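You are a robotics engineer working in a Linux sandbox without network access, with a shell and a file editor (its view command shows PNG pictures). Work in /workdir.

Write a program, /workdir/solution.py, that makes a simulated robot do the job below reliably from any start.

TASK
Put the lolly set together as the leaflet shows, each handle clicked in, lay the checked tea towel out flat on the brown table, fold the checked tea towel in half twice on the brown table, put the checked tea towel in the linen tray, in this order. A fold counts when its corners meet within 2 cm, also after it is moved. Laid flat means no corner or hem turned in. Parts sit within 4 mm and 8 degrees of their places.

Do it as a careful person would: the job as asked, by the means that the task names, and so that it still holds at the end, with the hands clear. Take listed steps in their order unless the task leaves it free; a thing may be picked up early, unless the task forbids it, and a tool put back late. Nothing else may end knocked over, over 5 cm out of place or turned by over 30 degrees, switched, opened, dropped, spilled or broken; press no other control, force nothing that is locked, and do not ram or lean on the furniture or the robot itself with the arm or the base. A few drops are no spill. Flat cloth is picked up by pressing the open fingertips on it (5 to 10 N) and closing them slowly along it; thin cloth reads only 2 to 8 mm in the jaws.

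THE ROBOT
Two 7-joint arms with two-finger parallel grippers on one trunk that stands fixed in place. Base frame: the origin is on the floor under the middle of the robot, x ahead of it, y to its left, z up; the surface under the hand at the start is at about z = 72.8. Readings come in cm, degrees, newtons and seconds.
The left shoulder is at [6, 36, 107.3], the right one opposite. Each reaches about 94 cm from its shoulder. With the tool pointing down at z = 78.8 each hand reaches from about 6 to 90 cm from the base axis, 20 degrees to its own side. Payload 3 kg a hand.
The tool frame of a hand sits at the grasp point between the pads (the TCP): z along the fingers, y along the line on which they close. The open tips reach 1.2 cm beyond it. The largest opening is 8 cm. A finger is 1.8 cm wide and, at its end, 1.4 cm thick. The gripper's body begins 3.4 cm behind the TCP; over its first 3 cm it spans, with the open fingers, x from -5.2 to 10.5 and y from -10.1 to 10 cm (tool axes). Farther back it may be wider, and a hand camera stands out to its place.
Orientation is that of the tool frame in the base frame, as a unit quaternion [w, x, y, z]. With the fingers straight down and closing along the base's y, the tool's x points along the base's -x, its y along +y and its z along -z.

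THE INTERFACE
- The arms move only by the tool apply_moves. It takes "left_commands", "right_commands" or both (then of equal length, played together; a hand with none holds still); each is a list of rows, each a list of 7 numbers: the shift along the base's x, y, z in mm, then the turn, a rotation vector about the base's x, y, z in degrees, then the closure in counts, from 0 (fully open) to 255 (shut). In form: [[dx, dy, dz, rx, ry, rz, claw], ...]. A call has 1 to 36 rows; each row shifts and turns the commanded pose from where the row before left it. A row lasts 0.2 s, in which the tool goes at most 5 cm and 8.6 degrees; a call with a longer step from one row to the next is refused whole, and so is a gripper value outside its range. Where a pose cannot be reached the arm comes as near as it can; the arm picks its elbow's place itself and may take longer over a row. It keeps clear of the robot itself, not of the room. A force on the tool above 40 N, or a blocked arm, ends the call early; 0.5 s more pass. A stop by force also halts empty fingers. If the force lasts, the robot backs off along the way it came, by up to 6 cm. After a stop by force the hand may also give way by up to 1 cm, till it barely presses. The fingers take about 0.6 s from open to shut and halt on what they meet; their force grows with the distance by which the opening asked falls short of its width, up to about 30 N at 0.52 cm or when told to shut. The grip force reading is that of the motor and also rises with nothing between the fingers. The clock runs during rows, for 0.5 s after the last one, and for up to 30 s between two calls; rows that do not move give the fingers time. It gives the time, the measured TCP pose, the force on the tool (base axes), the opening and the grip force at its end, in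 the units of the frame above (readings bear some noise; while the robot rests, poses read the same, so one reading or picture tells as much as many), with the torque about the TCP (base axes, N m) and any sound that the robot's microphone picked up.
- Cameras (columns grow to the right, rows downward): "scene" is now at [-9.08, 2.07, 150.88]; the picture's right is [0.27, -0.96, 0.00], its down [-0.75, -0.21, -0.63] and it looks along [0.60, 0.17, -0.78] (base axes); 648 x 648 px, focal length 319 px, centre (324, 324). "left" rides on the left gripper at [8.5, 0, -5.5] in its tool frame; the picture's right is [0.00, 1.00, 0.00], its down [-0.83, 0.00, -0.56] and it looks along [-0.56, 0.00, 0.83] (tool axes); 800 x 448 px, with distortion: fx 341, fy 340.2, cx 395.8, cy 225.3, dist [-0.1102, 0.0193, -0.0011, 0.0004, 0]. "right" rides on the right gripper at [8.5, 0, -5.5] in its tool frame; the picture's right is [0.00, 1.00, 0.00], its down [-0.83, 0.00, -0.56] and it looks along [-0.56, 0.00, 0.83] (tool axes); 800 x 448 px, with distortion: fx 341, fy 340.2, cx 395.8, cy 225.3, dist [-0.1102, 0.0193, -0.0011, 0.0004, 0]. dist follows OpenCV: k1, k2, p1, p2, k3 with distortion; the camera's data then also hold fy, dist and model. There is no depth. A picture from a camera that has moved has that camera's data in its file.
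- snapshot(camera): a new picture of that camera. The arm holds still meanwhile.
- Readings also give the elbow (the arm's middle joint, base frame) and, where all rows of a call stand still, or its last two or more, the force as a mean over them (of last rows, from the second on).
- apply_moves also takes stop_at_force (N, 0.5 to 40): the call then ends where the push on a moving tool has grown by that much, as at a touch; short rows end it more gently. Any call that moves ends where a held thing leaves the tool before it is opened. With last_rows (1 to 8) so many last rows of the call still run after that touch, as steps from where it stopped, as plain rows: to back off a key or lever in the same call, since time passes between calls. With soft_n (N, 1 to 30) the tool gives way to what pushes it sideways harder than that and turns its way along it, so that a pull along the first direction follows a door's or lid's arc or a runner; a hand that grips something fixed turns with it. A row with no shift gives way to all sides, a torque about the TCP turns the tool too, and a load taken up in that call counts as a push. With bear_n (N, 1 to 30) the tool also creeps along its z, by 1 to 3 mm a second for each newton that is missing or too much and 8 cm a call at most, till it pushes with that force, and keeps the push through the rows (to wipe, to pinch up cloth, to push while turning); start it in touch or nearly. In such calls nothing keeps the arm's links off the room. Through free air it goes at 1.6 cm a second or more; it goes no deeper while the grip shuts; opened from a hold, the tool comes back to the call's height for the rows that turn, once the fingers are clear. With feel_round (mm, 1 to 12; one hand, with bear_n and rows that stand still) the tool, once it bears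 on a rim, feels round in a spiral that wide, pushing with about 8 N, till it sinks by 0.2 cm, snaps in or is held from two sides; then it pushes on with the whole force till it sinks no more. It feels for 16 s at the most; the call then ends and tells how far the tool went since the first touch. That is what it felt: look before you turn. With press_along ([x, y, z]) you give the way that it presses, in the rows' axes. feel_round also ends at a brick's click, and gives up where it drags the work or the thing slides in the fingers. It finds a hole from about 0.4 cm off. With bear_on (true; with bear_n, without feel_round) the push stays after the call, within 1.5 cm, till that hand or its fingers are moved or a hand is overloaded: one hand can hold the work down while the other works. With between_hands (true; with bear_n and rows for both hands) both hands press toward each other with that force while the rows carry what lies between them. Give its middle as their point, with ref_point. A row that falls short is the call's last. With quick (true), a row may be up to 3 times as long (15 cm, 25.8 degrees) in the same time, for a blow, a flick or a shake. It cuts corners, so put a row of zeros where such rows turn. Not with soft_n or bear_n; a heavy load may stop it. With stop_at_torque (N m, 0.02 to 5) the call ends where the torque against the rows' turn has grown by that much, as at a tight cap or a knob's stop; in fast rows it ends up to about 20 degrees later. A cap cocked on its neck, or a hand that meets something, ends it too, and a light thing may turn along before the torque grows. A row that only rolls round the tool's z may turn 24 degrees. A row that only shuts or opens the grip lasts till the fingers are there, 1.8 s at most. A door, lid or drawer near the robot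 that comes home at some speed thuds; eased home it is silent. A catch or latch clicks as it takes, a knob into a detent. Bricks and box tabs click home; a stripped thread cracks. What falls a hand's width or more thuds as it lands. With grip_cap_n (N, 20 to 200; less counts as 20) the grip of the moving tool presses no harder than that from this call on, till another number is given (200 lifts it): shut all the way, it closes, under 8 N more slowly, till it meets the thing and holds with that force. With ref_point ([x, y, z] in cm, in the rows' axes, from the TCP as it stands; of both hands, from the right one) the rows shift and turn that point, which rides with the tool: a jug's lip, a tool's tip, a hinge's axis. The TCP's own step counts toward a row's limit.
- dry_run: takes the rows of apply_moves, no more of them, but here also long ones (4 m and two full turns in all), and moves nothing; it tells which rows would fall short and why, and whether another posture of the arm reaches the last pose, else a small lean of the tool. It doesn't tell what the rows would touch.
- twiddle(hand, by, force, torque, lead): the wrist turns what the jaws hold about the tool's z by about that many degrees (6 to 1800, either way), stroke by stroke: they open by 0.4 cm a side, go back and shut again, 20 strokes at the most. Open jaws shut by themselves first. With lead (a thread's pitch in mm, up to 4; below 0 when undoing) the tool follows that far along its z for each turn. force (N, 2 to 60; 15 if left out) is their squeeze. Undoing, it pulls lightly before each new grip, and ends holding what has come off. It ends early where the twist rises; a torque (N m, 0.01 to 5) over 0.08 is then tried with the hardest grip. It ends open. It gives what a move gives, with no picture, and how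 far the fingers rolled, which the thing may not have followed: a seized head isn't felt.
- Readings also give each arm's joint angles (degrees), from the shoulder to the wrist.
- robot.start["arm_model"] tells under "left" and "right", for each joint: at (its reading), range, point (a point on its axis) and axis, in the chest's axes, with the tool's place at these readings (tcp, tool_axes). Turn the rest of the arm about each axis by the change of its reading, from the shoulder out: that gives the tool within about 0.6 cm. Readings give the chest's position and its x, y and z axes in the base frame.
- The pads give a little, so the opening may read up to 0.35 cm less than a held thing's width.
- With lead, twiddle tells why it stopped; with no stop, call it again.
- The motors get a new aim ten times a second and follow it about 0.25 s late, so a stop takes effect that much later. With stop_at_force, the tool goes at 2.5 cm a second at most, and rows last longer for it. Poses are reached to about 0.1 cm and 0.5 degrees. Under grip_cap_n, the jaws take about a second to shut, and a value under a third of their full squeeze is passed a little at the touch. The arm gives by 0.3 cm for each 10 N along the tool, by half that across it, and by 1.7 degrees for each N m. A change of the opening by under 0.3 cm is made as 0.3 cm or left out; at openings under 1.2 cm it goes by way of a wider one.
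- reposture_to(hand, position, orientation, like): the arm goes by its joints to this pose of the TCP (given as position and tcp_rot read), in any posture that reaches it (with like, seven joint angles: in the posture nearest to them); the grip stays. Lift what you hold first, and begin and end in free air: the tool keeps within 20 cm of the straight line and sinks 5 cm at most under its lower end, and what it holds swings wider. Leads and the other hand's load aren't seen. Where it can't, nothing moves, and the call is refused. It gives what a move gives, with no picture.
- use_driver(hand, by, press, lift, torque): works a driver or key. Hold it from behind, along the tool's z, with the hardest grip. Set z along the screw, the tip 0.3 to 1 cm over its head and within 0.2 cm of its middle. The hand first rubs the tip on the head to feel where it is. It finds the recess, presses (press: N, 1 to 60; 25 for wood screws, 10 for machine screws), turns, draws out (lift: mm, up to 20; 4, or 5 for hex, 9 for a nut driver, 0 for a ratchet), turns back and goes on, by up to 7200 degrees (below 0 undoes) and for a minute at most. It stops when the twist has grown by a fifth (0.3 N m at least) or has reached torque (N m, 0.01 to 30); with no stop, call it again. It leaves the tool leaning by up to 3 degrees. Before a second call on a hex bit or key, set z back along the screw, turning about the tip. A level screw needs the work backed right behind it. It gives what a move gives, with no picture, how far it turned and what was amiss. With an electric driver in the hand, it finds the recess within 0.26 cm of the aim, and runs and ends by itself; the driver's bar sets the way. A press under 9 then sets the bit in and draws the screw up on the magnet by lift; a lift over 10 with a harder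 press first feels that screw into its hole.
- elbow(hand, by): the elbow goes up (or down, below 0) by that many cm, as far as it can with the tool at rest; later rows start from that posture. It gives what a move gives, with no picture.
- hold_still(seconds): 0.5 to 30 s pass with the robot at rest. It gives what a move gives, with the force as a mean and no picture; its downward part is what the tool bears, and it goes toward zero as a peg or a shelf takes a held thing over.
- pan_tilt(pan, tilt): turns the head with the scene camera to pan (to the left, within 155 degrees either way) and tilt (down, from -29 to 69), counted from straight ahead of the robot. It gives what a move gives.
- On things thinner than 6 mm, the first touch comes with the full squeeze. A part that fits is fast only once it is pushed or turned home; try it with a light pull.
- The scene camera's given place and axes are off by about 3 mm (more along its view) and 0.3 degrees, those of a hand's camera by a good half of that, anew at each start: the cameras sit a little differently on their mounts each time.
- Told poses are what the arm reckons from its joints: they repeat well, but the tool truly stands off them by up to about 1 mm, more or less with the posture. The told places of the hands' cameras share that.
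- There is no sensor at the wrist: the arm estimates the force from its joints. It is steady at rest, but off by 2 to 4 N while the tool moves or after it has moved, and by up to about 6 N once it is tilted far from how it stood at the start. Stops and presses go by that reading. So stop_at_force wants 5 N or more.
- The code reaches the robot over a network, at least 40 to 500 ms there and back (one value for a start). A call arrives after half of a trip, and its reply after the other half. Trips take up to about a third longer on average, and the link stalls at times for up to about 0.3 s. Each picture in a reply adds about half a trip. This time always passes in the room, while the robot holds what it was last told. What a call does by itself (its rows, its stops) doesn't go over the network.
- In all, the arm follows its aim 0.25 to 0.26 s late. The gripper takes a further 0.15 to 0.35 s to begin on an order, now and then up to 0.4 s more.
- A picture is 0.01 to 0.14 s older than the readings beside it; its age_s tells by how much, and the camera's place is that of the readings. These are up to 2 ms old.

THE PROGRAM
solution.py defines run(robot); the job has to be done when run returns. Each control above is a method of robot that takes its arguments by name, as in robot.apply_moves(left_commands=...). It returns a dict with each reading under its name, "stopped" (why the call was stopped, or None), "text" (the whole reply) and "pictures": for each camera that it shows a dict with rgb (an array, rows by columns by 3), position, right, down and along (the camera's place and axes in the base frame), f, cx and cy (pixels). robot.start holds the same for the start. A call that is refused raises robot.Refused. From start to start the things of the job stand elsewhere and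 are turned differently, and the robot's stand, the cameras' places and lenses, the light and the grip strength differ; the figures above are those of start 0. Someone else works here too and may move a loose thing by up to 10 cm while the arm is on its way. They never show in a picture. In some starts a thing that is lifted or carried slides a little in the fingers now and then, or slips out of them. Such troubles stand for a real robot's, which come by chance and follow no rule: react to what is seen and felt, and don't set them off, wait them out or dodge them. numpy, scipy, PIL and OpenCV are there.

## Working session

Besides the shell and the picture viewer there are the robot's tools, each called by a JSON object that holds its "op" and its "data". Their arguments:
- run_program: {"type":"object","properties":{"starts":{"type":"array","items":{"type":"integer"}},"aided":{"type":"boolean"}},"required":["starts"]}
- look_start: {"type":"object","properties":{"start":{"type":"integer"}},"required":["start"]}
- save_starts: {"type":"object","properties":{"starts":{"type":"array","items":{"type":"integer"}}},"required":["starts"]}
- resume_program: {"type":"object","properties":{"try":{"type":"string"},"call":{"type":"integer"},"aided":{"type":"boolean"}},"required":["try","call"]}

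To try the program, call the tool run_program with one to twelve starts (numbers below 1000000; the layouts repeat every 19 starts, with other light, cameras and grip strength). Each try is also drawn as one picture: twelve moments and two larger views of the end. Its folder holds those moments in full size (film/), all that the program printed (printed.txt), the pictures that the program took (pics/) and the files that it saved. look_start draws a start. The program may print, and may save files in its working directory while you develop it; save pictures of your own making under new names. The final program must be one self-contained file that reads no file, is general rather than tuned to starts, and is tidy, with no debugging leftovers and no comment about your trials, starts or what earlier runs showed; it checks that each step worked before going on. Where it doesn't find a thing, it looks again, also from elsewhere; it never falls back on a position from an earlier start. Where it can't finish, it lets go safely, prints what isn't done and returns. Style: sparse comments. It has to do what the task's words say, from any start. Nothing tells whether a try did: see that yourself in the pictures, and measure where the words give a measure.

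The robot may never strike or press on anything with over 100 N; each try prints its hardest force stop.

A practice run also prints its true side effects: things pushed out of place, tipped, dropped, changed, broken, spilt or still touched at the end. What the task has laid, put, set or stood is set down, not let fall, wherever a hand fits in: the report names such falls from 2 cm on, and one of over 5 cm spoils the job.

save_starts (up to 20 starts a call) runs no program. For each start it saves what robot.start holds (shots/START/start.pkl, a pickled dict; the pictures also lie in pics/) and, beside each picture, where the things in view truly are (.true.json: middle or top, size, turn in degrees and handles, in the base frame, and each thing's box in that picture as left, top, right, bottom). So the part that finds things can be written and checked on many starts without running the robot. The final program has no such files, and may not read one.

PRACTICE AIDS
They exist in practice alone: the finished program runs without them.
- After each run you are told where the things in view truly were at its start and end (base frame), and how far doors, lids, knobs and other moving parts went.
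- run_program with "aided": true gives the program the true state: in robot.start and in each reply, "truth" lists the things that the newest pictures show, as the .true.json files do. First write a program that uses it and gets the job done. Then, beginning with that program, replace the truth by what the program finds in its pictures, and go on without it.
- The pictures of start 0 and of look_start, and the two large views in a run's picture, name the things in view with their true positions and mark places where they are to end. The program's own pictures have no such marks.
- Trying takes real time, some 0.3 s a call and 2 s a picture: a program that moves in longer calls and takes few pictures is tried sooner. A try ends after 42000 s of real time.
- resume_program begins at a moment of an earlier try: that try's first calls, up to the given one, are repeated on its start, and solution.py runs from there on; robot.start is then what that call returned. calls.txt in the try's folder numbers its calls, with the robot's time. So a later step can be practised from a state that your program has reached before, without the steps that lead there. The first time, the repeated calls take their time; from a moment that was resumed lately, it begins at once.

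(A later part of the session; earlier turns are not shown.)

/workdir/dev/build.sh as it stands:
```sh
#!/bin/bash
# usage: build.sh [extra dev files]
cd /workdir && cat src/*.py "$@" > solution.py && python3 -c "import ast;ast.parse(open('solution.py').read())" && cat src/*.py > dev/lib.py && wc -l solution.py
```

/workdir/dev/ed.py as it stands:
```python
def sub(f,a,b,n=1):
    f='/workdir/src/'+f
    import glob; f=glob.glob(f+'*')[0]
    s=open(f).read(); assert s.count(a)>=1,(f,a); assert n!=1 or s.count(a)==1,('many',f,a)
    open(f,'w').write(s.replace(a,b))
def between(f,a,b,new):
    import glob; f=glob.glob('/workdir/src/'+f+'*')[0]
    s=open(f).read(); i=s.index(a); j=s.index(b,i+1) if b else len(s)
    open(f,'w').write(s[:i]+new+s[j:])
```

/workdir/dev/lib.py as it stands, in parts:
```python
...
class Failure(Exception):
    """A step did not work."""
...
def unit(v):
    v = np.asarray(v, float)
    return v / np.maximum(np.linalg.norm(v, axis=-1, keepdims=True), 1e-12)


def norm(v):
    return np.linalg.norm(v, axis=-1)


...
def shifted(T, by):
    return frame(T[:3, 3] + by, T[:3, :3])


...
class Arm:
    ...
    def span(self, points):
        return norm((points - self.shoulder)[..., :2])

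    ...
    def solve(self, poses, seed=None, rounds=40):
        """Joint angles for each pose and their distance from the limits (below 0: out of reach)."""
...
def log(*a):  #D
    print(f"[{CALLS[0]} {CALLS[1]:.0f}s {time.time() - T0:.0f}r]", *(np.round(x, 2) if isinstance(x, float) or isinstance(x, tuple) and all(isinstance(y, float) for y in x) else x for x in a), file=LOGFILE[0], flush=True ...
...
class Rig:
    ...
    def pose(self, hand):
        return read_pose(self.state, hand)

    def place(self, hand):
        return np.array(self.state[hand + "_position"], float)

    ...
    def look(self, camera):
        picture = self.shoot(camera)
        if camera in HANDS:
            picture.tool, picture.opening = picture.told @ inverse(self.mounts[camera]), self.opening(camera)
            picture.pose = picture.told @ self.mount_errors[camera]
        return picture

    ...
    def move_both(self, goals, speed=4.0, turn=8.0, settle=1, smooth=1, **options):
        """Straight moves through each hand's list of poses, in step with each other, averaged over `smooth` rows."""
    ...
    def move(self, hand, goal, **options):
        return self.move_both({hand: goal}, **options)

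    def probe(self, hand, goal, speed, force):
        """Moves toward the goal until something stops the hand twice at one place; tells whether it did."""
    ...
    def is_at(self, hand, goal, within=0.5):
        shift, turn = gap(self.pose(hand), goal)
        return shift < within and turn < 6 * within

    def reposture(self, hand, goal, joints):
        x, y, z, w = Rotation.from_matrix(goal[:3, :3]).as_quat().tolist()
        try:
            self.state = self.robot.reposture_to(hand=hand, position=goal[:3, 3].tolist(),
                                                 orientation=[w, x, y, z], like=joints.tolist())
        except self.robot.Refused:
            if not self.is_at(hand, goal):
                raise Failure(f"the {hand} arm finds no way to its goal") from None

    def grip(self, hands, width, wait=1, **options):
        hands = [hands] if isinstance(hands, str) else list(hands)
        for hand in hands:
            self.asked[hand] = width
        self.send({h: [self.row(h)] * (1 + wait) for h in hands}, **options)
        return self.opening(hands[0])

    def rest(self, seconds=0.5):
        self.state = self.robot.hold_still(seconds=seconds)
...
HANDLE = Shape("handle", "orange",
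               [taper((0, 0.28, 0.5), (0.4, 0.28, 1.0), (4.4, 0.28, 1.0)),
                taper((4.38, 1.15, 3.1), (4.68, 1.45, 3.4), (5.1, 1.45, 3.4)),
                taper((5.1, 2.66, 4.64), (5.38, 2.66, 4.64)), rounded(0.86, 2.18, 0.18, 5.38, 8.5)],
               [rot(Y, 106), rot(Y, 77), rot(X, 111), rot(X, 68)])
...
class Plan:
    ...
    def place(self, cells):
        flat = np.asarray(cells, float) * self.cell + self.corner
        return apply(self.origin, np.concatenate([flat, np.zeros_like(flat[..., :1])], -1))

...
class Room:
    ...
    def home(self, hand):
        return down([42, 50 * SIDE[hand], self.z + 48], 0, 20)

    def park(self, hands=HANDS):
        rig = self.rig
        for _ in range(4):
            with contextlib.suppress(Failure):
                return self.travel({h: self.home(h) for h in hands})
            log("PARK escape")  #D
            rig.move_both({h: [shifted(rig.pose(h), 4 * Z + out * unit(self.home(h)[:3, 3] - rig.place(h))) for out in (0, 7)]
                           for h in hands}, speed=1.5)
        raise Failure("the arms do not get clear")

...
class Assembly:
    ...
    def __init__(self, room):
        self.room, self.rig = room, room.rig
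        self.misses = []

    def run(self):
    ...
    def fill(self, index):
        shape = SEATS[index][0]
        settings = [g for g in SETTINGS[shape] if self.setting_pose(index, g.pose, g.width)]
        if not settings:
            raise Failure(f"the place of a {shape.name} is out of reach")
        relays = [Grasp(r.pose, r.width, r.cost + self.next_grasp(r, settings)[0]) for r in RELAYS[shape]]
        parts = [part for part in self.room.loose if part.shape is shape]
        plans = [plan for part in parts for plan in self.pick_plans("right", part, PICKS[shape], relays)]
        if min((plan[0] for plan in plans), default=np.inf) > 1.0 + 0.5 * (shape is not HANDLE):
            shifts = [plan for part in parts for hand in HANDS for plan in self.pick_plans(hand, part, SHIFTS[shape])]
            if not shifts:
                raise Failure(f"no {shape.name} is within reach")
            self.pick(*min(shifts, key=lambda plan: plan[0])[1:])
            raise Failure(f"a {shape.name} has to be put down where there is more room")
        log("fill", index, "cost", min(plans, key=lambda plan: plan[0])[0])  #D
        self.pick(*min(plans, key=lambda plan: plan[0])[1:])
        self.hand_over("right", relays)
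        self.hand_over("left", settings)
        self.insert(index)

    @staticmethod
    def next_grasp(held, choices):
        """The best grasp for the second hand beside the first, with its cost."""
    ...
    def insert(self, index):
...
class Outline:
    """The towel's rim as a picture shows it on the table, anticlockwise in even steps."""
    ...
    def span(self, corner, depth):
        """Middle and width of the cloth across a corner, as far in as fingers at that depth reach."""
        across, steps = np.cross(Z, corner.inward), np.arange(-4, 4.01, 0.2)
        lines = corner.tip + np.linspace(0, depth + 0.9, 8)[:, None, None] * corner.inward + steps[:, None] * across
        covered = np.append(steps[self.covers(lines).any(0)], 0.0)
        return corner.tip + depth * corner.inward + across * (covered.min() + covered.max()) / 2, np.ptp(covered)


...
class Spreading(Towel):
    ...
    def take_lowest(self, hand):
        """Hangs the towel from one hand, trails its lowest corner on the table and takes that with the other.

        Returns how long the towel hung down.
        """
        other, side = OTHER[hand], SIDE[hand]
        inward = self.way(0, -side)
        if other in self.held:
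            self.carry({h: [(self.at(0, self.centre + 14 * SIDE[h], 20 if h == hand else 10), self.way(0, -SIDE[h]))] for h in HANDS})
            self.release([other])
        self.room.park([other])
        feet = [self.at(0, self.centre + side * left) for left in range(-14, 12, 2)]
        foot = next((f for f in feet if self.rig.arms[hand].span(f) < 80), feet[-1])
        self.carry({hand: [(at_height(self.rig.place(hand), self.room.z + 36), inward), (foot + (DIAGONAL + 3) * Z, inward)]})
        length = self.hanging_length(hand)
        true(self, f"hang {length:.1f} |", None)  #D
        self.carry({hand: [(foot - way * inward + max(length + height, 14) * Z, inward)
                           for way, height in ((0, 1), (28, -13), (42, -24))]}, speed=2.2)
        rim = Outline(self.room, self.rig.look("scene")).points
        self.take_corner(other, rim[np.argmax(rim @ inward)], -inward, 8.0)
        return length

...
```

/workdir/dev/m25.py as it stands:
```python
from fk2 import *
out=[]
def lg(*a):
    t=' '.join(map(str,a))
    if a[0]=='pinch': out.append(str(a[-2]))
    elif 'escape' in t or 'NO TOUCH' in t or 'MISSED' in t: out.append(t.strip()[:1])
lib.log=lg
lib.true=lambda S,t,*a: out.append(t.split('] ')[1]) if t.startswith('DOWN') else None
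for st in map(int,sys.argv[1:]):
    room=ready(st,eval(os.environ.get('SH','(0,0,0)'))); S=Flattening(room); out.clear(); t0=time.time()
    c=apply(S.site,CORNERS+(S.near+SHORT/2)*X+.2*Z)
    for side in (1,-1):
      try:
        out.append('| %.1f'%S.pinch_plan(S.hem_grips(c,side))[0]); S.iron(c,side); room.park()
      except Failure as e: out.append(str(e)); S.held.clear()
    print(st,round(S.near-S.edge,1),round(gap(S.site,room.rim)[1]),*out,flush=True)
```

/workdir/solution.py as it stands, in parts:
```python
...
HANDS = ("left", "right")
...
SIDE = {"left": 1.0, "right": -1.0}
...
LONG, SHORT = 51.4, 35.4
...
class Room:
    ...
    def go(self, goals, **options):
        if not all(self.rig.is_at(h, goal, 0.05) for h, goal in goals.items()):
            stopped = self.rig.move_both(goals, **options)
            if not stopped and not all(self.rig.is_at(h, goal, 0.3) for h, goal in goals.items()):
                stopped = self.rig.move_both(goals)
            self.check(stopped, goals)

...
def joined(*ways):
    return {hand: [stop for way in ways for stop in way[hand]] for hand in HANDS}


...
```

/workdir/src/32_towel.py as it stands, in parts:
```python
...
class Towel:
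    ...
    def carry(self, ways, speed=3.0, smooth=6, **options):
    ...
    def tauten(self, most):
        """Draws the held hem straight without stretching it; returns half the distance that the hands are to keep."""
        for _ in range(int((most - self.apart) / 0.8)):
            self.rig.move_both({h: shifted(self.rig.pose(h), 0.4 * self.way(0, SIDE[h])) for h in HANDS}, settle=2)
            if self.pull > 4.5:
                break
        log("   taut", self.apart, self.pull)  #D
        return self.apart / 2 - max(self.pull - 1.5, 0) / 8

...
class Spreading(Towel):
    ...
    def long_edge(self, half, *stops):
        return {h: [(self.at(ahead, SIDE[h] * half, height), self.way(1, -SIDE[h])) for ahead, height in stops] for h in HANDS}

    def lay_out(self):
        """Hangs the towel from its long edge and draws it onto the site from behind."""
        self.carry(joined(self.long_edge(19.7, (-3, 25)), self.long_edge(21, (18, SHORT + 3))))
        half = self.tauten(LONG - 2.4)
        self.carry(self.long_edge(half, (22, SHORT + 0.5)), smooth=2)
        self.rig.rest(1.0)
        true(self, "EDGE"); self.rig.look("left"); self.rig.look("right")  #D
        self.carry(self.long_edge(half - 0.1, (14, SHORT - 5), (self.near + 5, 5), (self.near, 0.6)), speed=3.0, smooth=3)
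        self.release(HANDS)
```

```bash
cd /workdir && sed -n '/def put_down/,/def recover/p' src/22_lolly.py | grep -v "#D$"; sed -n '/def free_spots/,/^$/p;/def travel(/,/def check(/p' src/18_room.py; grep -E "left_joint|^\[.*(PARK|elbow)" runs/106_start8/log.txt | sed -n 6,16p | cut -c1-130
```

```text
    def put_down(self, hand):
        """Sets the part in a hand on a free place of the table, as nearly at rest as the hold allows."""
        room, rig = self.room, self.rig
        shape, hold = room.carried[hand]
        stances = []
        for rest, turn, share in itertools.product(shape.rests, symmetries(shape), np.linspace(0, 1, 7)):
            tool = rest @ turn @ hold
            tilt = share * angle_between(tool[:3, 2], -Z)
            tool = frame(R=rot(np.cross(tool[:3, 2], -Z), tilt)) @ tool
            part = Thing(shape, tool @ inverse(hold))
            tool = shifted(tool, -at_height(part.middle, part.lowest))
            *tips, body = hand_parts(tool, rig.opening(hand) + 1.0)
            if min(body.lowest - 0.8, *(tip.lowest + 0.3 for tip in tips)) > 0 and tool[2, 2] < -0.45:
                stances.append((tilt + 20 * tool[2, 2], tool))
        stance = min(stances, key=lambda s: s[0], default=(0, down(TIP * Z)))[1]
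        spots, rim, free = room.free_spots((38, 70), (-58, 12))
        worth = np.minimum(free, 13) + np.minimum(rim, 9) - 0.05 * norm(spots[:, :2] - [52, -25])
        worth -= np.maximum(norm((spots - rig.arms[hand].shoulder)[:, :2]) - 70, 0)
        tools = [frame(spot, rot(Z, yaw)) @ stance for spot in spots[np.argsort(-worth)[:60:4]] for yaw in range(0, 360, 20)]
        joints, slack = rig.arms[hand].solve(tools)
        points = room.obstacles()
        costs = np.array([tightness(clearance(hand_parts(t, OPEN), points), 3.0) for t in tools]) + np.arange(len(tools)) / 200
        for k in np.argsort(costs + np.maximum(25 - slack, 0) / 20 + (np.abs(joints - rig.joints(hand)).max(1) / 120) ** 2):
            if slack[k] > 4 and np.isfinite(costs[k]) and room.arm_room(hand, joints[k], points) > 1:
                room.travel({hand: shifted(tools[k], 3 * Z), OTHER[hand]: room.home(OTHER[hand])}, {hand: joints[k]})
                rig.probe(hand, shifted(tools[k], -1.0 * Z), 0.3, 6)
                return self.let_go(hand, 4.0)
        raise Failure(f"there is no room to put the {shape.name} down")

    def recover(self):
    def travel(self, goals, seeds=None):
        """Takes the hands to their goals, one after the other if need be."""
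        rig, best, stops = self.rig, (-np.inf, []), {}
        for hand, goal in goals.items():
            (joints,), (slack,) = rig.arms[hand].solve(goal, (seeds or {}).get(hand))
            if slack < 0:
                raise Failure(f"a goal is out of the {hand} arm's reach")
            if not rig.is_at(hand, goal, 0.2):
                stops[hand] = goal, joints
        homes = {h: (self.home(h), rig.arms[h].solve(self.home(h))[0][0]) for h in stops if h not in self.carried}
        orders = [[stops] if stops else []]
        if len(stops) == 2:
            orders += [[{a: stops[a]}, {b: stops[b]}] for a, b in OTHER.items()]
            orders += [[{b: homes[b]}, {a: stops[a]}, {b: stops[b]}] for a, b in OTHER.items() if b in homes]
        elif homes:
            orders.append([homes, stops])
        for posture, order in itertools.product((rig.joints, lambda h: rig.arms[h].solve(rig.pose(h))[0][0]), orders):
            now, legs, room = {h: (rig.pose(h), posture(h)) for h in HANDS}, [], np.inf
            for leg in order:
                free, ways = self.route(now, leg)
                now, legs, room = {**now, **leg}, legs + [ways], min(room, free)
            if room > best[0] + 0.3:
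                best = room, legs
            if room > 1.0:
                break
        log("travel", list(goals), round(best[0], 1), [list(w) for w in best[1]]) if best[0] < 1.2 or len(best[1]) > 1 else 0  #D
        if best[0] < 0.3:
            raise Failure("there is no clear way for the arms")
        for ways in best[1]:
            [log("    high", h, *(round(f([self.solids(h, t)[-1].middle[2] - self.z for t in ways[h][0]]), 1) for f in (np.mean, np.max))) for h in ways if h in self.carried]  #D
            self.check(rig.swing(ways, 2.5 if set(ways) & set(self.carried) else 4.6), {h: way[0][-1] for h, way in ways.items()})

    def go(self, goals, **options):
        if not all(self.rig.is_at(h, goal, 0.05) for h, goal in goals.items()):
            stopped = self.rig.move_both(goals, **options)
            if not stopped and not all(self.rig.is_at(h, goal, 0.3) for h, goal in goals.items()):
                stopped = self.rig.move_both(goals)
            self.check(stopped, goals)

    def check(self, stopped, goals):
    def free_spots(self, xs, ys):
        """Places on the table and the distance of each from its rim and from the nearest thing."""
        spots = Plan(frame(self.z * Z), xs, ys, 2.0).points.reshape(-1, 3)
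        taken = cKDTree(np.vstack([self.obstacles(), self.heap])[:, :2])
        return spots, self.rim_distance(spots), taken.query(spots[:, :2])[0]

left_joint angles: [48.4, 26.3, -44.0, 83.5, -163.5, -32.5, -64.3]
left_joint angles: [48.2, 26.6, -42.5, 84.7, -162.8, -32.8, -65.3]
left_joint angles: [42.4, 43.8, -18.4, 84.9, -163.1, -32.7, -69.1]
left_joint angles: [41.2, 44.5, -17.1, 84.3, -162.8, -32.8, -71.3]
left_joint angles: [42.1, 40.7, -17.9, 87.2, -163.2, -32.6, -71.3]
[577 1372s 2357r]   elbow left [-35.78   8.47   8.89] [-35.78   8.46   8.88] [56.14 89.98]
[578 1373s 2358r]   elbow right [-35.08   3.76   3.69] [-35.08   3.76   3.69] [49.5  82.09]
left_joint angles: [39.2, 38.4, -16.4, 88.9, -163.7, -32.6, -75.9]
[578 1373s 2358r] PARK escape
[581 1378s 2362r]   elbow left [-35.31   6.58   7.17] [-35.32   6.64   7.21] [53.51 87.13]
[582 1378s 2363r]   elbow right [-31.48   4.63   1.03] [-31.48   4.63   1.03] [43.83 75.85]
```

```bash
cd /workdir/dev && cat > e.py <<'EOF'
from ed import *
sub('22','''        self.misses = []
''','''        self.misses, self.put_aside = [], []
''')
sub('22','''> 1.0 + 0.5 * (shape is not HANDLE):''','''> 1.0 + 0.5 * (shape is not HANDLE) + 0.4 * len(self.put_aside):''')
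sub('22','''        self.insert(index)

''','''        self.insert(index)
        self.put_aside.clear()

''')
sub('22','''        worth -= np.maximum(norm((spots - rig.arms[hand].shoulder)[:, :2]) - 70, 0)
''','''        worth -= np.maximum(rig.arms[hand].span(spots) - 70, 0) + np.maximum(rig.arms["right"].span(spots) - 66, 0) / 2
        worth -= sum(np.maximum(6 - norm(spots - spot) / 2, 0) for spot in self.put_aside)
''')
sub('22','''                rig.probe(hand, shifted(tools[k], -1.0 * Z), 0.3, 6)
''','''                rig.probe(hand, shifted(tools[k], -1.0 * Z), 0.3, 6)
                self.put_aside.append(rig.place(hand))
''')
between('18','''            rig.move_both({h: [shifted(rig.pose(h), 4 * Z + out''','''        raise Failure("the arms do not get clear")''','''            for hand in hands:
                way = [shifted(rig.pose(hand), 4 * Z + out * unit(self.home(hand)[:3, 3] - rig.place(hand))) for out in (0, 7)]
                if not rig.move(hand, way, speed=1.5) and not rig.is_at(hand, way[-1], 3.0):
                    with contextlib.suppress(Failure):
                        rig.reposture(hand, shifted(way[-1], 10 * Z))
''')
sub('18','''                stopped = self.rig.move_both(goals)
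''','''                stopped = self.rig.move_both(goals)
            for hand, goal in goals.items():
                if not stopped and not self.rig.is_at(hand, goal) and min(goal[2, 3], self.rig.place(hand)[2]) > self.z + 25:
                    self.rig.reposture(hand, goal)
''')
sub('05','''    def reposture(self, hand, goal, joints):
''','''    def reposture(self, hand, goal, joints=None):
        log("  reposture", hand, self.joints(hand)) if joints is None else 0  #D
        joints = self.arms[hand].solve(goal)[0][0] if joints is None else joints
''')
sub('32','''        rim = Outline(self.room, self.rig.look("scene")).points
''','''        if abs(self.rig.joints(hand)[4]) > 110:
            # High up, the wrist may have gone round its straight posture.
            self.rig.reposture(hand, self.rig.pose(hand))
        rim = Outline(self.room, self.rig.look("scene")).points
''')
EOF
python3 e.py && ./build.sh && cd .. && grep -E "taut|flaps|^\[.*SHEET" runs/106_start*/log.txt | grep -B1 -A1 taut | cut -c10-260 | sed -E 's/log.txt//; s/lacks.*\|/|/' | head -70
```

```text
2802 solution.py
start1/:[384 869s 1314r] flaps 37 | 7.7,28.2,8.6 -13.0,8.5,0.2 5.7,-25.7,4.6 -15.0,-11.6,0.2 0.46 tcp [ 7.5 25.4  7.1] [  7.5 -25.7   7.1]
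start1/:[397 908s 1439r]    taut 44.56 5.73
start1/:[406 926s 1480r] SHEET 0.90 51.0 35.4 | 13.5,23.8,0.6 -21.3,21.5,0.2 -19.6,-18.5,0.2 11.5,-27.4,0.2 0.9 tcp

start1/:[583 1401s 2821r] flaps 32 | 7.6,26.2,8.5 -20.8,12.5,0.2 7.4,-27.2,7.3 -19.5,-13.1,0.2 0.51 tcp [ 7.6 25.4  7.1] [  7.4 -25.7   7. ]
start1/:[601 1443s 3101r]    taut 48.98 2.67
start1/:[610 1461s 3175r] SHEET 0.95 51.3 35.4 | 13.0,26.8,0.4 -19.2,24.2,0.2 -20.3,-25.5,1.5 12.1,-24.4,1.8 0.95 tcp

start18/:[395 938s 1252r] flaps 44 | 4.6,-18.7,5.1 -1.5,-1.8,0.1 5.5,31.3,7.2 -14.4,7.9,-0.0 0.31 tcp [ 5.5 29.6  7.1] [  5.6 -21.6   7. ]
start18/:[409 978s 1431r]    taut 43.73 30.72
start18/:[418 1000s 1485r] SHEET 0.74 42.9 35.7 | -17.2,-15.1,-0.0 4.9,-14.6,-0.0 15.4,18.9,-0.0 -19.9,18.4,0.5 0.73 tcp

start18/:[472 1167s 1978r] flaps -35 | -23.0,-7.5,-0.0 5.5,-21.6,8.6 -23.3,17.5,-0.0 5.6,29.6,7.8 0.54 tcp [ 5.6 29.5  7. ] [  5.5 -21.5   7. ]
start18/:[490 1216s 2147r]    taut 48.79 1.98
start18/:[499 1237s 2189r] SHEET 0.97 51.7 36.0 | -21.2,-24.3,0.9 13.3,-26.4,-0.0 15.1,25.2,-0.0 -20.3,24.6,0.5 0.96 tcp

start19/:[366 813s 1071r] flaps 38 | 11.0,-26.8,6.5 -6.4,-22.0,0.0 12.0,22.8,7.8 -9.5,1.2,0.0 0.44 tcp [11.9 21.5  6.9] [ 12.  -29.6   6.9]
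start19/:[378 848s 1184r]    taut 42.91 11.03
start19/:[387 868s 1237r] SHEET 0.81 45.7 35.4 | -19.7,-15.7,0.0 5.6,-20.2,2.1 13.8,20.5,0.0 -20.7,20.1,-1.5 0.79 tcp

start19/:[467 1110s 1867r] flaps 27 | 12.0,-30.8,9.2 -7.8,-19.6,0.0 9.1,20.2,6.7 -8.5,12.3,0.0 0.47 tcp [12.  21.5  7. ] [ 11.9 -29.5   7. ]
start19/:[485 1151s 2056r]    taut 48.87 2.02
start19/:[493 1170s 2106r] SHEET 0.86 51.5 34.3 | -20.2,-25.9,1.2 5.3,-27.9,1.4 12.9,22.7,0.0 -20.8,24.4,-2.1 0.87 tcp

start2/:[417 923s 1192r] flaps 36 | 7.5,-24.2,6.9 -11.8,-16.4,0.0 7.5,27.2,7.2 -13.2,8.1,0.0 0.48 tcp [ 7.5 25.5  7.1] [  7.5 -25.6   7. ]
start2/:[430 964s 1327r]    taut 43.74 4.93
start2/:[438 982s 1378r] SHEET 0.87 46.7 36.0 | -19.5,-19.1,0.3 6.3,-27.3,0.0 15.9,20.2,0.0 -19.8,21.8,0.2 0.85 tcp

start28/:[343 787s 1067r] flaps -35 | -18.1,-10.9,0.1 10.0,-25.2,7.0 -16.9,13.3,0.2 10.0,27.3,8.7 0.54 tcp [10.  27.3  7. ] [ 10.  -23.7   7.1]
start28/:[361 827s 1175r]    taut 48.96 0.46
start28/:[369 845s 1215r] SHEET 0.98 51.6 35.8 | -18.4,-25.4,0.3 15.7,-25.7,0.1 15.2,26.0,0.1 -19.4,24.8,0.6 0.98 tcp

start28/:[574 1391s 2313r] flaps 26 | 9.9,-25.0,7.1 -15.4,-9.2,1.0 10.1,26.0,7.0 -10.2,17.4,0.6 0.47 tcp [10.1 27.3  6.9] [  9.9 -23.7   7. ]
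start28/:[592 1430s 2503r]    taut 48.23 0.37
start28/:[600 1448s 2575r] SHEET 0.95 52.0 35.5 | -18.5,-25.2,0.5 15.1,-25.0,0.1 13.1,25.7,0.1 -19.6,24.2,0.9 0.93 tcp

start29/:[394 1009s 1526r] flaps -35 | 10.0,-31.5,9.6 -16.9,-16.0,0.1 9.6,23.3,9.0 -16.9,7.6,0.0 0.55 tcp [10.  21.5  7. ] [ 10.  -29.5   7. ]
start29/:[412 1060s 1651r]    taut 48.91 3.62
start29/:[421 1082s 1688r] SHEET 0.95 52.2 36.3 | 13.4,-24.9,0.0 -21.5,-24.5,0.0 -22.7,25.6,1.0 11.6,26.8,0.0 0.97 tcp

start30/:[341 684s 950r] flaps -39 | -13.6,7.8,0.0 12.1,22.9,8.1 -9.9,-9.3,0.0 12.0,-29.4,10.1 0.49 tcp [12.1 21.6  6.9] [ 12.  -29.4   7. ]
start30/:[354 719s 1094r]    taut 43.41 20.14
start30/:[363 738s 1133r] SHEET 0.82 45.1 35.9 | 12.4,21.3,0.0 -20.5,19.5,2.3 -20.6,-19.5,-0.1 14.6,-21.3,0.9 0.82 tcp

start35/:[361 877s 1213r] flaps 37 | 5.9,-25.5,6.9 -18.9,-15.6,-0.0 6.1,22.5,7.0 -15.4,5.8,-0.0 0.48 tcp [ 6.  23.4  7. ] [  6.  -27.4   7. ]
start35/:[373 916s 1333r]    taut 43.34 8.28
start35/:[382 936s 1383r] SHEET 0.77 47.5 34.8 | -21.4,-18.0,-0.0 1.5,-24.5,-0.0 9.9,23.1,-0.0 -21.5,21.1,-0.0 0.77 tcp

start35/:[545 1440s 2821r] flaps -33 | -19.7,-14.4,-0.0 6.0,-28.9,8.1 -19.8,10.2,0.6 6.1,21.5,7.1 0.54 tcp [ 6.1 23.6  7. ] [  6.1 -27.6   7. ]
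start35/:[563 1482s 3061r]    taut 48.91 2.56
start35/:[571 1502s 3141r] SHEET 0.94 50.6 35.3 | -22.6,-24.3,0.1 12.2,-24.5,0.1 12.1,26.8,-0.0 -20.3,22.8,-0.0 0.96 tcp

start4/:[392 996s 1285r] flaps 31 | 5.3,-22.3,3.6 -10.6,-14.9,1.0 7.6,28.4,9.9 -17.7,12.4,0.1 0.53 tcp [ 7.6 26.7  7. ] [  7.4 -24.3   6.9]
start4/:[410 1038s 1424r]    taut 48.23 -0.7
start4/:[418 1058s 1470r] SHEET 0.91 51.2 35.8 | -14.6,-22.9,0.1 3.8,-26.8,3.7 14.7,20.8,0.6 -20.4,24.9,0.3 0.9 tcp

start4/:[554 1471s 2596r] flaps -35 | -18.6,-11.2,0.1 7.6,-25.5,7.1 -19.0,11.5,0.7 7.6,26.5,7.2 0.55 tcp [ 7.5 26.7  7.1] [  7.5 -24.3   7.1]
start4/:[573 1516s 2790r]    taut 48.71 2.01
start4/:[581 1535s 2849r] SHEET 0.98 51.4 36.0 | -19.2,-25.2,0.4 13.1,-22.9,0.1 14.9,26.7,0.1 -19.9,24.8,0.1 0.97 tcp

start7/:[358 755s 1134r] flaps -33 | -22.7,-8.5,0.0 7.5,-21.5,7.0 -19.1,16.3,0.0 7.5,30.2,8.8 0.55 tcp [ 7.5 29.5  7.1] [  7.5 -21.5   7. ]
start7/:[376 794s 1253r]    taut 48.98 0.03
start7/:[385 814s 1298r] SHEET 0.95 50.9 35.5 | -21.0,-24.0,0.8 13.7,-24.8,0.0 9.0,24.8,0.0 -21.5,25.1,0.7 0.95 tcp

start8/:[378 849s 1134r] flaps 36 | 9.6,-24.4,7.3 -14.8,-13.9,0.2 9.3,25.1,7.2 -8.7,9.9,0.1 0.46 tcp [ 9.6 26.1  7. ] [  9.6 -25.1   6.9]
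start8/:[390 882s 1238r]    taut 43.55 6.45
start8/:[398 901s 1284r] SHEET 0.87 50.2 35.0 | -20.0,-19.9,0.1 4.6,-18.5,0.4 9.0,22.1,0.1 -21.3,21.2,0.8 0.85 tcp
```

```bash
cd /workdir/dev && cat > e.py <<'EOF'
from ed import *
between('32','        for _ in range(int((most - self.apart) / 0.8)):','            if self.pull > 4.5:','''        pulls = [self.pull]  #D
        while self.apart < most - 0.3:
            step = min(most - self.apart, 1.2) / 2
            self.room.go({h: shifted(self.rig.pose(h), step * self.way(0, SIDE[h])) for h in HANDS}, settle=2)
            most -= 0.02
            pulls.append(self.pull)  #D
''')
sub('32','''        while self.apart < most - 0.3:
            step = min(most - self.apart, 1.2) / 2
            self.room.go({h: shifted(self.rig.pose(h), step * self.way(0, SIDE[h])) for h in HANDS}, settle=2)
            most -= 0.02
''','''        for goal in np.arange(most, self.apart + 0.3, -1.2)[::-1]:
            self.rig.move_both({h: shifted(self.rig.pose(h), (goal - self.apart) / 2 * self.way(0, SIDE[h])) for h in HANDS}, settle=2)
''')
sub('32','log("   taut", self.apart, self.pull)','log("   taut", self.apart, np.round(pulls, 1))')
sub('32','self.carry(joined(self.long_edge(19.7, (-3, 25)), self.long_edge(21, (18, SHORT + 3))))','self.carry(self.long_edge(19.7, (-3, 25), (18, SHORT + 3)))')
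EOF
python3 e.py && ./build.sh && sed -n '/def tauten/,/return/p' ../src/32_towel.py && python3 m25.py 3 && python3 -m pyflakes ../solution.py | head
```

```text
2804 solution.py
    def tauten(self, most):
        """Draws the held hem straight without stretching it; returns half the distance that the hands are to keep."""
3 3.8 3 | 0.0 [(1, 0), (1, 0)] [0, 0] | 0.5 [(12, 0), (1, 0)] [12, 0]
python3.13: No module named pyflakes
```

{"op": "run_program", "data": {"starts": [38,22,24,25,47,48,49,31,32,33,34,17], "aided": true}}

```text
start 38: the program ran to its end; ended at 2509 s after 749 calls; force stops 0; side effects: none; picture: runs/111_start38/film.png
truly, at the start (base frame, cm): 
truly, at the end (base frame, cm): lolly stand middle [55.8, -8.6, 75.9], turned -73.0 degrees; filling funnel middle [40.7, -8.1, 76.5], turned -70.0 degrees; lolly mould middle [55.9, -14.3, 78.2], turned -73.0 degrees; lolly mould middle [54.3, -9.0, 78.2], turned -74.0 degrees; lolly mould middle [52.7, -3.6, 78.2], turned 107.0 degrees; lolly handle middle [52.0, -34.6, 75.4], turned -165.0 degrees; lolly handle middle [52.7, -3.6, 81.1], turned 107.0 degrees; lolly handle middle [62.8, -33.9, 75.4], turned 167.0 degrees; checked tea towel middle [58.4, 30.6, 75.7], its own corners [[52.8, 24.0, 73.9], [64.5, 16.7, 74.9], [67.5, 44.3, 73.9], [48.9, 38.5, 73.9]], 26% lying open; brown table top [66.5, 24.2, 73.8], turned -80.0 degrees; tray top [52.4, 65.5, 74.4], turned -72.0 degrees
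Not done: the lolly set and the towel, as the lolly set is not complete.

start 22: the program ran to its end; ended at 1404 s after 538 calls; force stops 1, the hardest at 41 N; side effects: none; picture: runs/111_start22/film.png
truly, at the start (base frame, cm): lolly stand middle [67.9, -26.6, 76.0], turned -85.0 degrees; filling funnel middle [55.9, -13.8, 76.6], turned -75.0 degrees; lolly mould middle [54.3, -26.3, 77.5], turned -84.0 degrees; lolly mould middle [56.4, -32.3, 77.5], turned -75.0 degrees; lolly mould middle [56.4, -39.9, 77.5], turned -77.0 degrees; lolly handle middle [66.4, -0.7, 75.5], turned 158.0 degrees; lolly handle middle [65.3, -45.5, 75.5], turned 132.0 degrees; lolly handle middle [75.9, -11.4, 75.5], turned -178.0 degrees; checked tea towel middle [59.1, 16.1, 76.2], its own corners [[51.9, 11.7, 74.8], [59.7, 4.4, 74.0], [69.8, 25.5, 74.0], [51.7, 22.0, 76.6]], 21% lying open; brown table top [76.7, 12.7, 73.9], turned -79.0 degrees; tray top [58.3, 57.0, 74.5], turned -96.0 degrees; drying block middle [80.8, -25.7, 75.4], turned -79.0 degrees
truly, at the end (base frame, cm): lolly stand middle [68.0, -32.6, 76.0], turned -85.0 degrees; filling funnel middle [71.8, -32.3, 78.2], turned 21.0 degrees; lolly mould middle [66.0, -27.3, 78.3], turned 95.0 degrees; lolly mould middle [66.5, -32.8, 78.3], turned -86.0 degrees; lolly mould middle [66.9, -38.4, 78.3], turned -86.0 degrees; lolly handle middle [66.0, -27.3, 81.2], turned 95.0 degrees; lolly handle middle [66.9, -38.4, 81.2], turned -86.0 degrees; lolly handle middle [66.5, -32.8, 81.2], turned 94.0 degrees; checked tea towel middle [75.3, 1.7, 76.6], its own corners [[76.0, 7.4, 74.1], [65.4, -1.5, 74.6], [68.6, -0.8, 76.1], [78.3, 4.6, 74.0]], 14% lying open; brown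 table top [76.7, 12.7, 73.9], turned -79.0 degrees; tray top [58.3, 57.0, 74.5], turned -96.0 degrees
Not done: the towel, as the towel does not come to lie flat.

start 24: the program ran to its end; ended at 1647 s after 653 calls; force stops 0; side effects: none; picture: runs/111_start24/film.png
truly, at the start (base frame, cm): lolly stand middle [66.2, -15.5, 74.2], turned 81.0 degrees; filling funnel middle [41.7, -22.0, 74.8], turned -92.0 degrees; lolly mould middle [53.5, -17.2, 75.7], turned -92.0 degrees; lolly mould middle [49.4, -25.9, 75.7], turned -131.0 degrees; lolly mould middle [43.9, -45.0, 75.7], turned -92.0 degrees; lolly handle middle [48.7, -29.3, 73.7], turned -168.0 degrees; lolly handle middle [72.9, -35.0, 73.7], turned 25.0 degrees; lolly handle middle [65.1, -51.9, 73.7], turned 117.0 degrees; checked tea towel middle [57.9, 7.1, 74.2], its own corners [[48.3, 5.3, 72.2], [54.4, -6.2, 72.7], [70.1, 12.7, 72.2], [57.6, 20.6, 72.3]], 25% lying open; brown table top [72.7, 1.3, 72.1], turned -101.0 degrees; tray top [75.1, 48.1, 72.7], turned -117.0 degrees; drying block middle [62.2, -35.9, 73.6], turned -101.0 degrees; lolly set leaflet middle [89.6, -35.8, 85.3], turned -99.0 degrees
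truly, at the end (base frame, cm): lolly stand middle [40.4, -39.6, 74.2], turned 81.0 degrees; filling funnel middle [36.7, -39.0, 76.4], turned 96.0 degrees; lolly mould middle [42.1, -39.8, 76.5], turned -99.0 degrees; lolly mould middle [41.2, -45.4, 76.5], turned -99.0 degrees; lolly mould middle [42.8, -34.3, 76.5], turned -99.0 degrees; lolly handle middle [42.1, -39.8, 79.4], turned 81.0 degrees; lolly handle middle [42.8, -34.3, 79.4], turned 81.0 degrees; lolly handle middle [41.2, -45.4, 79.4], turned 81.0 degrees; checked tea towel middle [59.9, 4.8, 72.2], its own corners [[37.6, -16.3, 73.7], [71.8, -23.1, 72.4], [83.0, 26.0, 72.5], [48.6, 32.6, 72.9]], 99% lying open; brown table top [72.7, 1.3, 72.1], turned -101.0 degrees; tray top [75.1, 48.1, 72.7], turned -117.0 degrees; lolly set leaflet middle [89.6, -35.8, 85.3], turned -99.0 degrees; drying block middle [62.2, -35.9, 73.6], turned -101.0 degrees
EXC TimeoutError()

start 25: the program ran to its end; ended at 1674 s after 740 calls; force stops 1, the hardest at 40 N; side effects: du towel is still touched; picture: runs/111_start25/film.png
truly, at the start (base frame, cm): 
truly, at the end (base frame, cm): lolly stand middle [60.8, -23.2, 74.2], turned -61.0 degrees; lolly mould middle [56.7, -19.2, 76.5], turned -61.0 degrees; lolly mould middle [59.5, -24.0, 76.5], turned 119.0 degrees; checked tea towel middle [53.1, 22.0, 72.5], its own corners [[45.0, -7.9, 72.6], [73.7, 6.7, 72.2], [61.3, 46.6, 72.2], [30.1, 41.3, 72.2]], 86% lying open; brown table top [65.4, 26.1, 72.1], turned -77.0 degrees; drying block middle [70.6, -12.2, 73.6], turned -77.0 degrees; lolly set leaflet middle [95.1, -1.6, 85.4], turned -79.0 degrees; linen tray middle [44.7, 67.6, 73.9], turned -54.0 degrees
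EXC TimeoutError()

start 47: the program ran to its end; ended at 1235 s after 661 calls; force stops 0; side effects: lm stick2 on the floor; picture: runs/111_start47/film.png
truly, at the start (base frame, cm): 
truly, at the end (base frame, cm): lolly stand middle [60.8, -45.4, 75.6], turned 75.0 degrees; filling funnel middle [48.4, -12.9, 76.2], turned -58.0 degrees; lolly mould middle [61.0, -51.2, 77.9], turned 74.0 degrees; lolly mould middle [62.4, -45.9, 77.9], turned -106.0 degrees; lolly mould middle [63.8, -40.5, 77.9], turned 75.0 degrees; lolly handle middle [61.0, -51.2, 80.8], turned 75.0 degrees; lolly handle middle [62.4, -45.9, 80.8], turned 75.0 degrees; checked tea towel middle [64.5, 3.1, 75.5], its own corners [[57.5, -3.0, 73.6], [65.8, -11.0, 73.9], [71.3, 12.9, 73.6], [56.7, 21.6, 73.6]], 29% lying open; brown table top [77.3, 0.0, 73.5], turned -91.0 degrees; tray top [73.8, 43.9, 74.1], turned -96.0 degrees
Not done: the lolly set and the towel, as the lolly set is not complete.

start 48: the program ran to its end; ended at 1949 s after 762 calls; force stops 2, the hardest at 40 N; side effects: du towel is still touched; picture: runs/111_start48/film.png
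truly, at the start (base frame, cm): 
truly, at the end (base frame, cm): lolly stand middle [78.2, -24.4, 76.0], turned 171.0 degrees; filling funnel middle [77.7, -28.1, 78.2], turned -13.0 degrees; lolly mould middle [83.9, -23.6, 78.3], turned -9.0 degrees; lolly mould middle [72.9, -21.9, 78.3], turned -9.0 degrees; lolly mould middle [78.5, -22.7, 78.3], turned 171.0 degrees; lolly handle middle [78.5, -22.7, 81.2], turned 171.0 degrees; lolly handle middle [83.9, -23.6, 81.2], turned -9.0 degrees; lolly handle middle [72.9, -21.9, 81.2], turned -9.0 degrees; checked tea towel middle [61.9, 3.3, 80.8], its own corners [[60.1, -13.6, 73.9], [66.7, -15.2, 102.4], [59.4, 10.3, 74.1], [61.0, 30.2, 75.5]], 34% lying open; brown table top [69.4, 30.0, 73.9], turned -75.0 degrees; drying block middle [70.1, -2.6, 75.4], turned -65.0 degrees; lolly set leaflet middle [102.1, 1.0, 87.1], turned -74.0 degrees
EXC TimeoutError()

start 49: the program ran to its end; ended at 1812 s after 698 calls; force stops 2, the hardest at 40 N; side effects: du towel is still touched; picture: runs/111_start49/film.png
truly, at the start (base frame, cm): 
truly, at the end (base frame, cm): lolly stand middle [62.5, -27.4, 75.5], turned -71.0 degrees; lolly mould middle [59.3, -22.6, 77.8], turned -71.0 degrees; lolly mould middle [61.0, -27.9, 77.8], turned -71.0 degrees; lolly handle middle [59.3, -22.6, 80.7], turned 109.0 degrees; checked tea towel middle [52.0, 13.7, 73.7], its own corners [[39.8, -11.6, 73.5], [69.9, -4.1, 73.5], [61.7, 43.4, 73.6], [30.5, 29.7, 73.5]], 89% lying open; brown table top [67.2, 19.1, 73.4], turned -76.0 degrees; tray top [52.0, 59.4, 74.0], turned -103.0 degrees; drying block middle [72.9, -19.8, 74.9], turned -77.0 degrees; linen tray middle [52.0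, 59.4, 75.1], turned -103.0 degrees
EXC TimeoutError()

start 31: the program ran to its end; ended at 1373 s after 587 calls; force stops 1, the hardest at 40 N; side effects: none; picture: runs/111_start31/film.png
truly, at the start (base frame, cm): lolly stand middle [54.6, -48.9, 74.3], turned -92.0 degrees; filling funnel middle [46.9, -25.5, 74.9], turned -81.0 degrees; lolly mould middle [54.1, -29.7, 75.8], turned -94.0 degrees; lolly mould middle [42.5, -43.4, 75.8], turned -106.0 degrees; lolly mould middle [40.8, -54.7, 75.8], turned -67.0 degrees; lolly handle middle [49.8, -66.2, 73.8], turned 57.0 degrees; lolly handle middle [68.7, -27.7, 73.8], turned 33.0 degrees; lolly handle middle [71.3, -66.3, 73.8], turned -37.0 degrees; checked tea towel middle [65.9, -8.3, 74.4], its own corners [[58.9, -14.6, 72.3], [69.7, -19.7, 75.5], [72.1, 2.3, 72.3], [63.0, -4.1, 77.0]], 24% lying open; brown table top [78.6, -14.6, 72.2], turned -102.0 degrees; tray top [74.7, 31.3, 72.8], turned -121.0 degrees; drying block middle [67.5, -51.6, 73.7], turned -102.0 degrees
truly, at the end (base frame, cm): lolly stand middle [48.8, -56.8, 74.3], turned -91.0 degrees; filling funnel middle [52.6, -56.9, 76.5], turned 105.0 degrees; lolly mould middle [47.4, -51.2, 76.6], turned -92.0 degrees; lolly mould middle [47.1, -62.3, 76.6], turned -92.0 degrees; lolly mould middle [47.2, -56.8, 76.6], turned -92.0 degrees; lolly handle middle [47.2, -56.8, 79.5], turned -92.0 degrees; lolly handle middle [47.4, -51.2, 79.5], turned -91.0 degrees; lolly handle middle [47.1, -62.3, 79.5], turned -92.0 degrees; checked tea towel middle [74.9, 31.3, 73.5], its own corners [[81.7, 18.3, 73.8], [82.1, 18.9, 72.9], [80.5, 18.6, 73.1], [81.5, 18.4, 73.2]], 24% lying open; brown table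 top [78.6, -14.6, 72.2], turned -102.0 degrees; tray top [74.5, 31.2, 72.8], turned -120.0 degrees

start 32: the program ran to its end; ended at 1435 s after 636 calls; force stops 1, the hardest at 40 N; side effects: none; picture: runs/111_start32/film.png
truly, at the start (base frame, cm): lolly stand middle [63.2, -24.7, 75.3], turned -84.0 degrees; filling funnel middle [46.2, -9.8, 75.9], turned -95.0 degrees; lolly mould middle [55.9, -9.8, 76.8], turned -90.0 degrees; lolly mould middle [51.9, -18.6, 76.8], turned -96.0 degrees; lolly mould middle [50.9, -37.4, 76.8], turned -78.0 degrees; lolly handle middle [54.1, 0.1, 74.8], turned 65.0 degrees; lolly handle middle [62.6, -42.0, 74.8], turned 114.0 degrees; lolly handle middle [68.7, -7.9, 74.8], turned 146.0 degrees; checked tea towel middle [65.1, 17.1, 75.3], its own corners [[56.9, 12.7, 73.2], [64.3, 4.2, 74.5], [75.3, 28.1, 73.2], [60.7, 28.8, 73.3]], 25% lying open; brown table top [74.2, 15.3, 73.2], turned -84.0 degrees; tray top [60.6, 60.0, 73.8], turned -95.0 degrees; drying block middle [75.0, -23.3, 74.7], turned -84.0 degrees; lolly set leaflet middle [95.6, -16.6, 86.4], turned -72.0 degrees; linen tray middle [60.6, 60.0, 74.9], turned -95.0 degrees
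truly, at the end (base frame, cm): lolly stand middle [63.6, -34.6, 75.3], turned -82.0 degrees; filling funnel middle [67.3, -34.2, 77.5], turned -154.0 degrees; lolly mould middle [62.8, -40.3, 77.6], turned -82.0 degrees; lolly mould middle [61.3, -29.3, 77.6], turned -82.0 degrees; lolly mould middle [62.0, -34.8, 77.6], turned -82.0 degrees; lolly handle middle [61.3, -29.3, 80.5], turned 98.0 degrees; lolly handle middle [62.8, -40.3, 80.5], turned -82.0 degrees; lolly handle middle [62.0, -34.8, 80.5], turned 98.0 degrees; checked tea towel middle [58.2, 12.9, 73.4], its own corners [[77.9, -11.3, 73.8], [45.1, -11.0, 73.2], [37.6, 36.1, 73.2], [71.3, 37.8, 73.2]], 96% lying open; brown table top [74.2, 15.3, 73.2], turned -84.0 degrees; tray top [60.6, 60.0, 73.8], turned -95.0 degrees
Not done: the towel, as the towel does not come to lie flat.

start 33: the program ran to its end; ended at 1718 s after 712 calls; force stops 1, the hardest at 40 N; side effects: du towel is still touched; picture: runs/111_start33/film.png
truly, at the start (base frame, cm): lolly stand middle [58.5, -27.6, 75.3], turned -8.0 degrees; filling funnel middle [40.2, -34.3, 75.9], turned -103.0 degrees; lolly mould middle [39.8, -43.5, 76.8], turned -91.0 degrees; lolly mould middle [40.8, -50.5, 76.8], turned -103.0 degrees; lolly mould middle [39.1, -59.0, 76.8], turned -77.0 degrees; lolly handle middle [49.8, -37.2, 74.8], turned 17.0 degrees; lolly handle middle [48.4, -57.4, 74.8], turned 69.0 degrees; lolly handle middle [63.2, -71.5, 74.8], turned -68.0 degrees; checked tea towel middle [69.2, -8.4, 75.3], its own corners [[61.9, -11.6, 73.3], [72.9, -20.6, 74.5], [77.8, 1.1, 73.4], [65.4, -0.4, 77.8]], 22% lying open; brown table top [75.1, -16.3, 73.2], turned -101.0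 degrees; tray top [73.9, 26.3, 73.8], turned -111.0 degrees; drying block middle [64.2, -53.3, 74.7], turned -101.0 degrees; linen tray middle [73.9, 26.3, 74.9], turned -111.0 degrees
truly, at the end (base frame, cm): lolly stand middle [44.3, -55.8, 75.3], turned -7.0 degrees; filling funnel middle [44.7, -52.1, 77.5], turned 66.0 degrees; lolly mould middle [49.7, -58.1, 77.6], turned -7.0 degrees; lolly mould middle [44.1, -57.4, 77.6], turned 173.0 degrees; lolly mould middle [38.5, -56.7, 77.6], turned -7.0 degrees; lolly handle middle [49.7, -58.1, 80.5], turned -7.0 degrees; lolly handle middle [38.5, -56.7, 80.5], turned -6.0 degrees; lolly handle middle [44.1, -57.4, 80.5], turned -6.0 degrees; checked tea towel middle [34.6, -10.3, 95.2], its own corners [[42.4, 8.2, 107.2], [38.1, 9.9, 83.2], [29.2, -34.1, 80.1], [35.1, -29.2, 107.4]], 21% lying open; brown table top [75.1, -16.3, 73.2], turned -101.0 degrees; tray top [73.9, 26.3, 73.8], turned -111.0 degrees
EXC TimeoutError()

start 34: the program ran to its end; ended at 1754 s after 659 calls; force stops 2, the hardest at 44 N; side effects: none; picture: runs/111_start34/film.png
truly, at the start (base frame, cm): lolly stand middle [44.9, -32.7, 76.0], turned -114.0 degrees; filling funnel middle [36.2, -13.8, 76.6], turned -112.0 degrees; lolly mould middle [34.8, -28.3, 77.5], turned -105.0 degrees; lolly mould middle [38.3, -47.5, 77.5], turned -118.0 degrees; lolly mould middle [30.1, -32.2, 77.5], turned -111.0 degrees; lolly handle middle [51.0, -18.3, 75.5], turned 177.0 degrees; lolly handle middle [64.5, -26.2, 75.5], turned 101.0 degrees; lolly handle middle [53.8, -56.0, 75.5], turned -44.0 degrees; checked tea towel middle [62.6, 3.8, 76.0], its own corners [[55.2, -3.2, 74.0], [66.7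, -9.8, 77.1], [70.1, 15.1, 74.0], [55.5, 19.3, 74.0]], 29% lying open; brown table top [68.3, -4.1, 73.9], turned -103.0 degrees; tray top [63.0, 37.1, 74.5], turned -88.0 degrees; drying block middle [56.1, -40.8, 75.4], turned -103.0 degrees; lolly set leaflet middle [79.7, -41.9, 87.2], turned -104.0 degrees; linen tray middle [63.0, 37.1, 75.7], turned -88.0 degrees
truly, at the end (base frame, cm): lolly stand middle [40.9, -48.7, 76.0], turned -114.0 degrees; filling funnel middle [44.3, -50.2, 78.2], turned -103.0 degrees; lolly mould middle [39.4, -48.1, 78.3], turned 65.0 degrees; lolly mould middle [41.7, -43.0, 78.3], turned 66.0 degrees; lolly mould middle [37.1, -53.1, 78.3], turned 66.0 degrees; lolly handle middle [37.1, -53.1, 81.2], turned 66.0 degrees; lolly handle middle [39.4, -48.1, 81.2], turned 66.0 degrees; lolly handle middle [41.7, -43.0, 81.2], turned 65.0 degrees; checked tea towel middle [59.1, -8.4, 76.9], its own corners [[63.0, -9.3, 77.2], [61.1, -15.8, 76.8], [62.3, -13.1, 79.1], [65.3, -10.3, 77.1]], 12% lying open; tray top [62.9, 37.7, 74.5], turned -87.0 degrees
Not done: the towel, as the towel does not come to lie flat.

start 17: the program ran to its end; ended at 1116 s after 499 calls; force stops 0; side effects: none; picture: runs/111_start17/film.png
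truly, at the start (base frame, cm): 
truly, at the end (base frame, cm): lolly stand middle [65.9, -26.8, 75.0], turned -84.0 degrees; filling funnel middle [69.6, -26.4, 77.2], turned 175.0 degrees; lolly mould middle [63.6, -21.3, 77.3], turned 97.0 degrees; lolly mould middle [64.3, -26.9, 77.3], turned -84.0 degrees; lolly mould middle [64.9, -32.5, 77.3], turned 96.0 degrees; lolly handle middle [64.3, -26.9, 80.2], turned 96.0 degrees; lolly handle middle [64.9, -32.5, 80.2], turned -84.0 degrees; lolly handle middle [63.6, -21.3, 80.2], turned 97.0 degrees; checked tea towel middle [64.1, 9.4, 75.4], its own corners [[61.2, 11.7, 73.0], [59.7, 4.7, 73.0], [65.8, -2.4, 73.2], [63.6, 10.0, 82.4]], 15% lying open; brown table top [71.2, 21.7, 72.9], turned -81.0 degrees; tray top [54.0, 60.1, 73.5], turned -69.0 degrees
Not done: the towel, as the towel does not come to lie flat.
```

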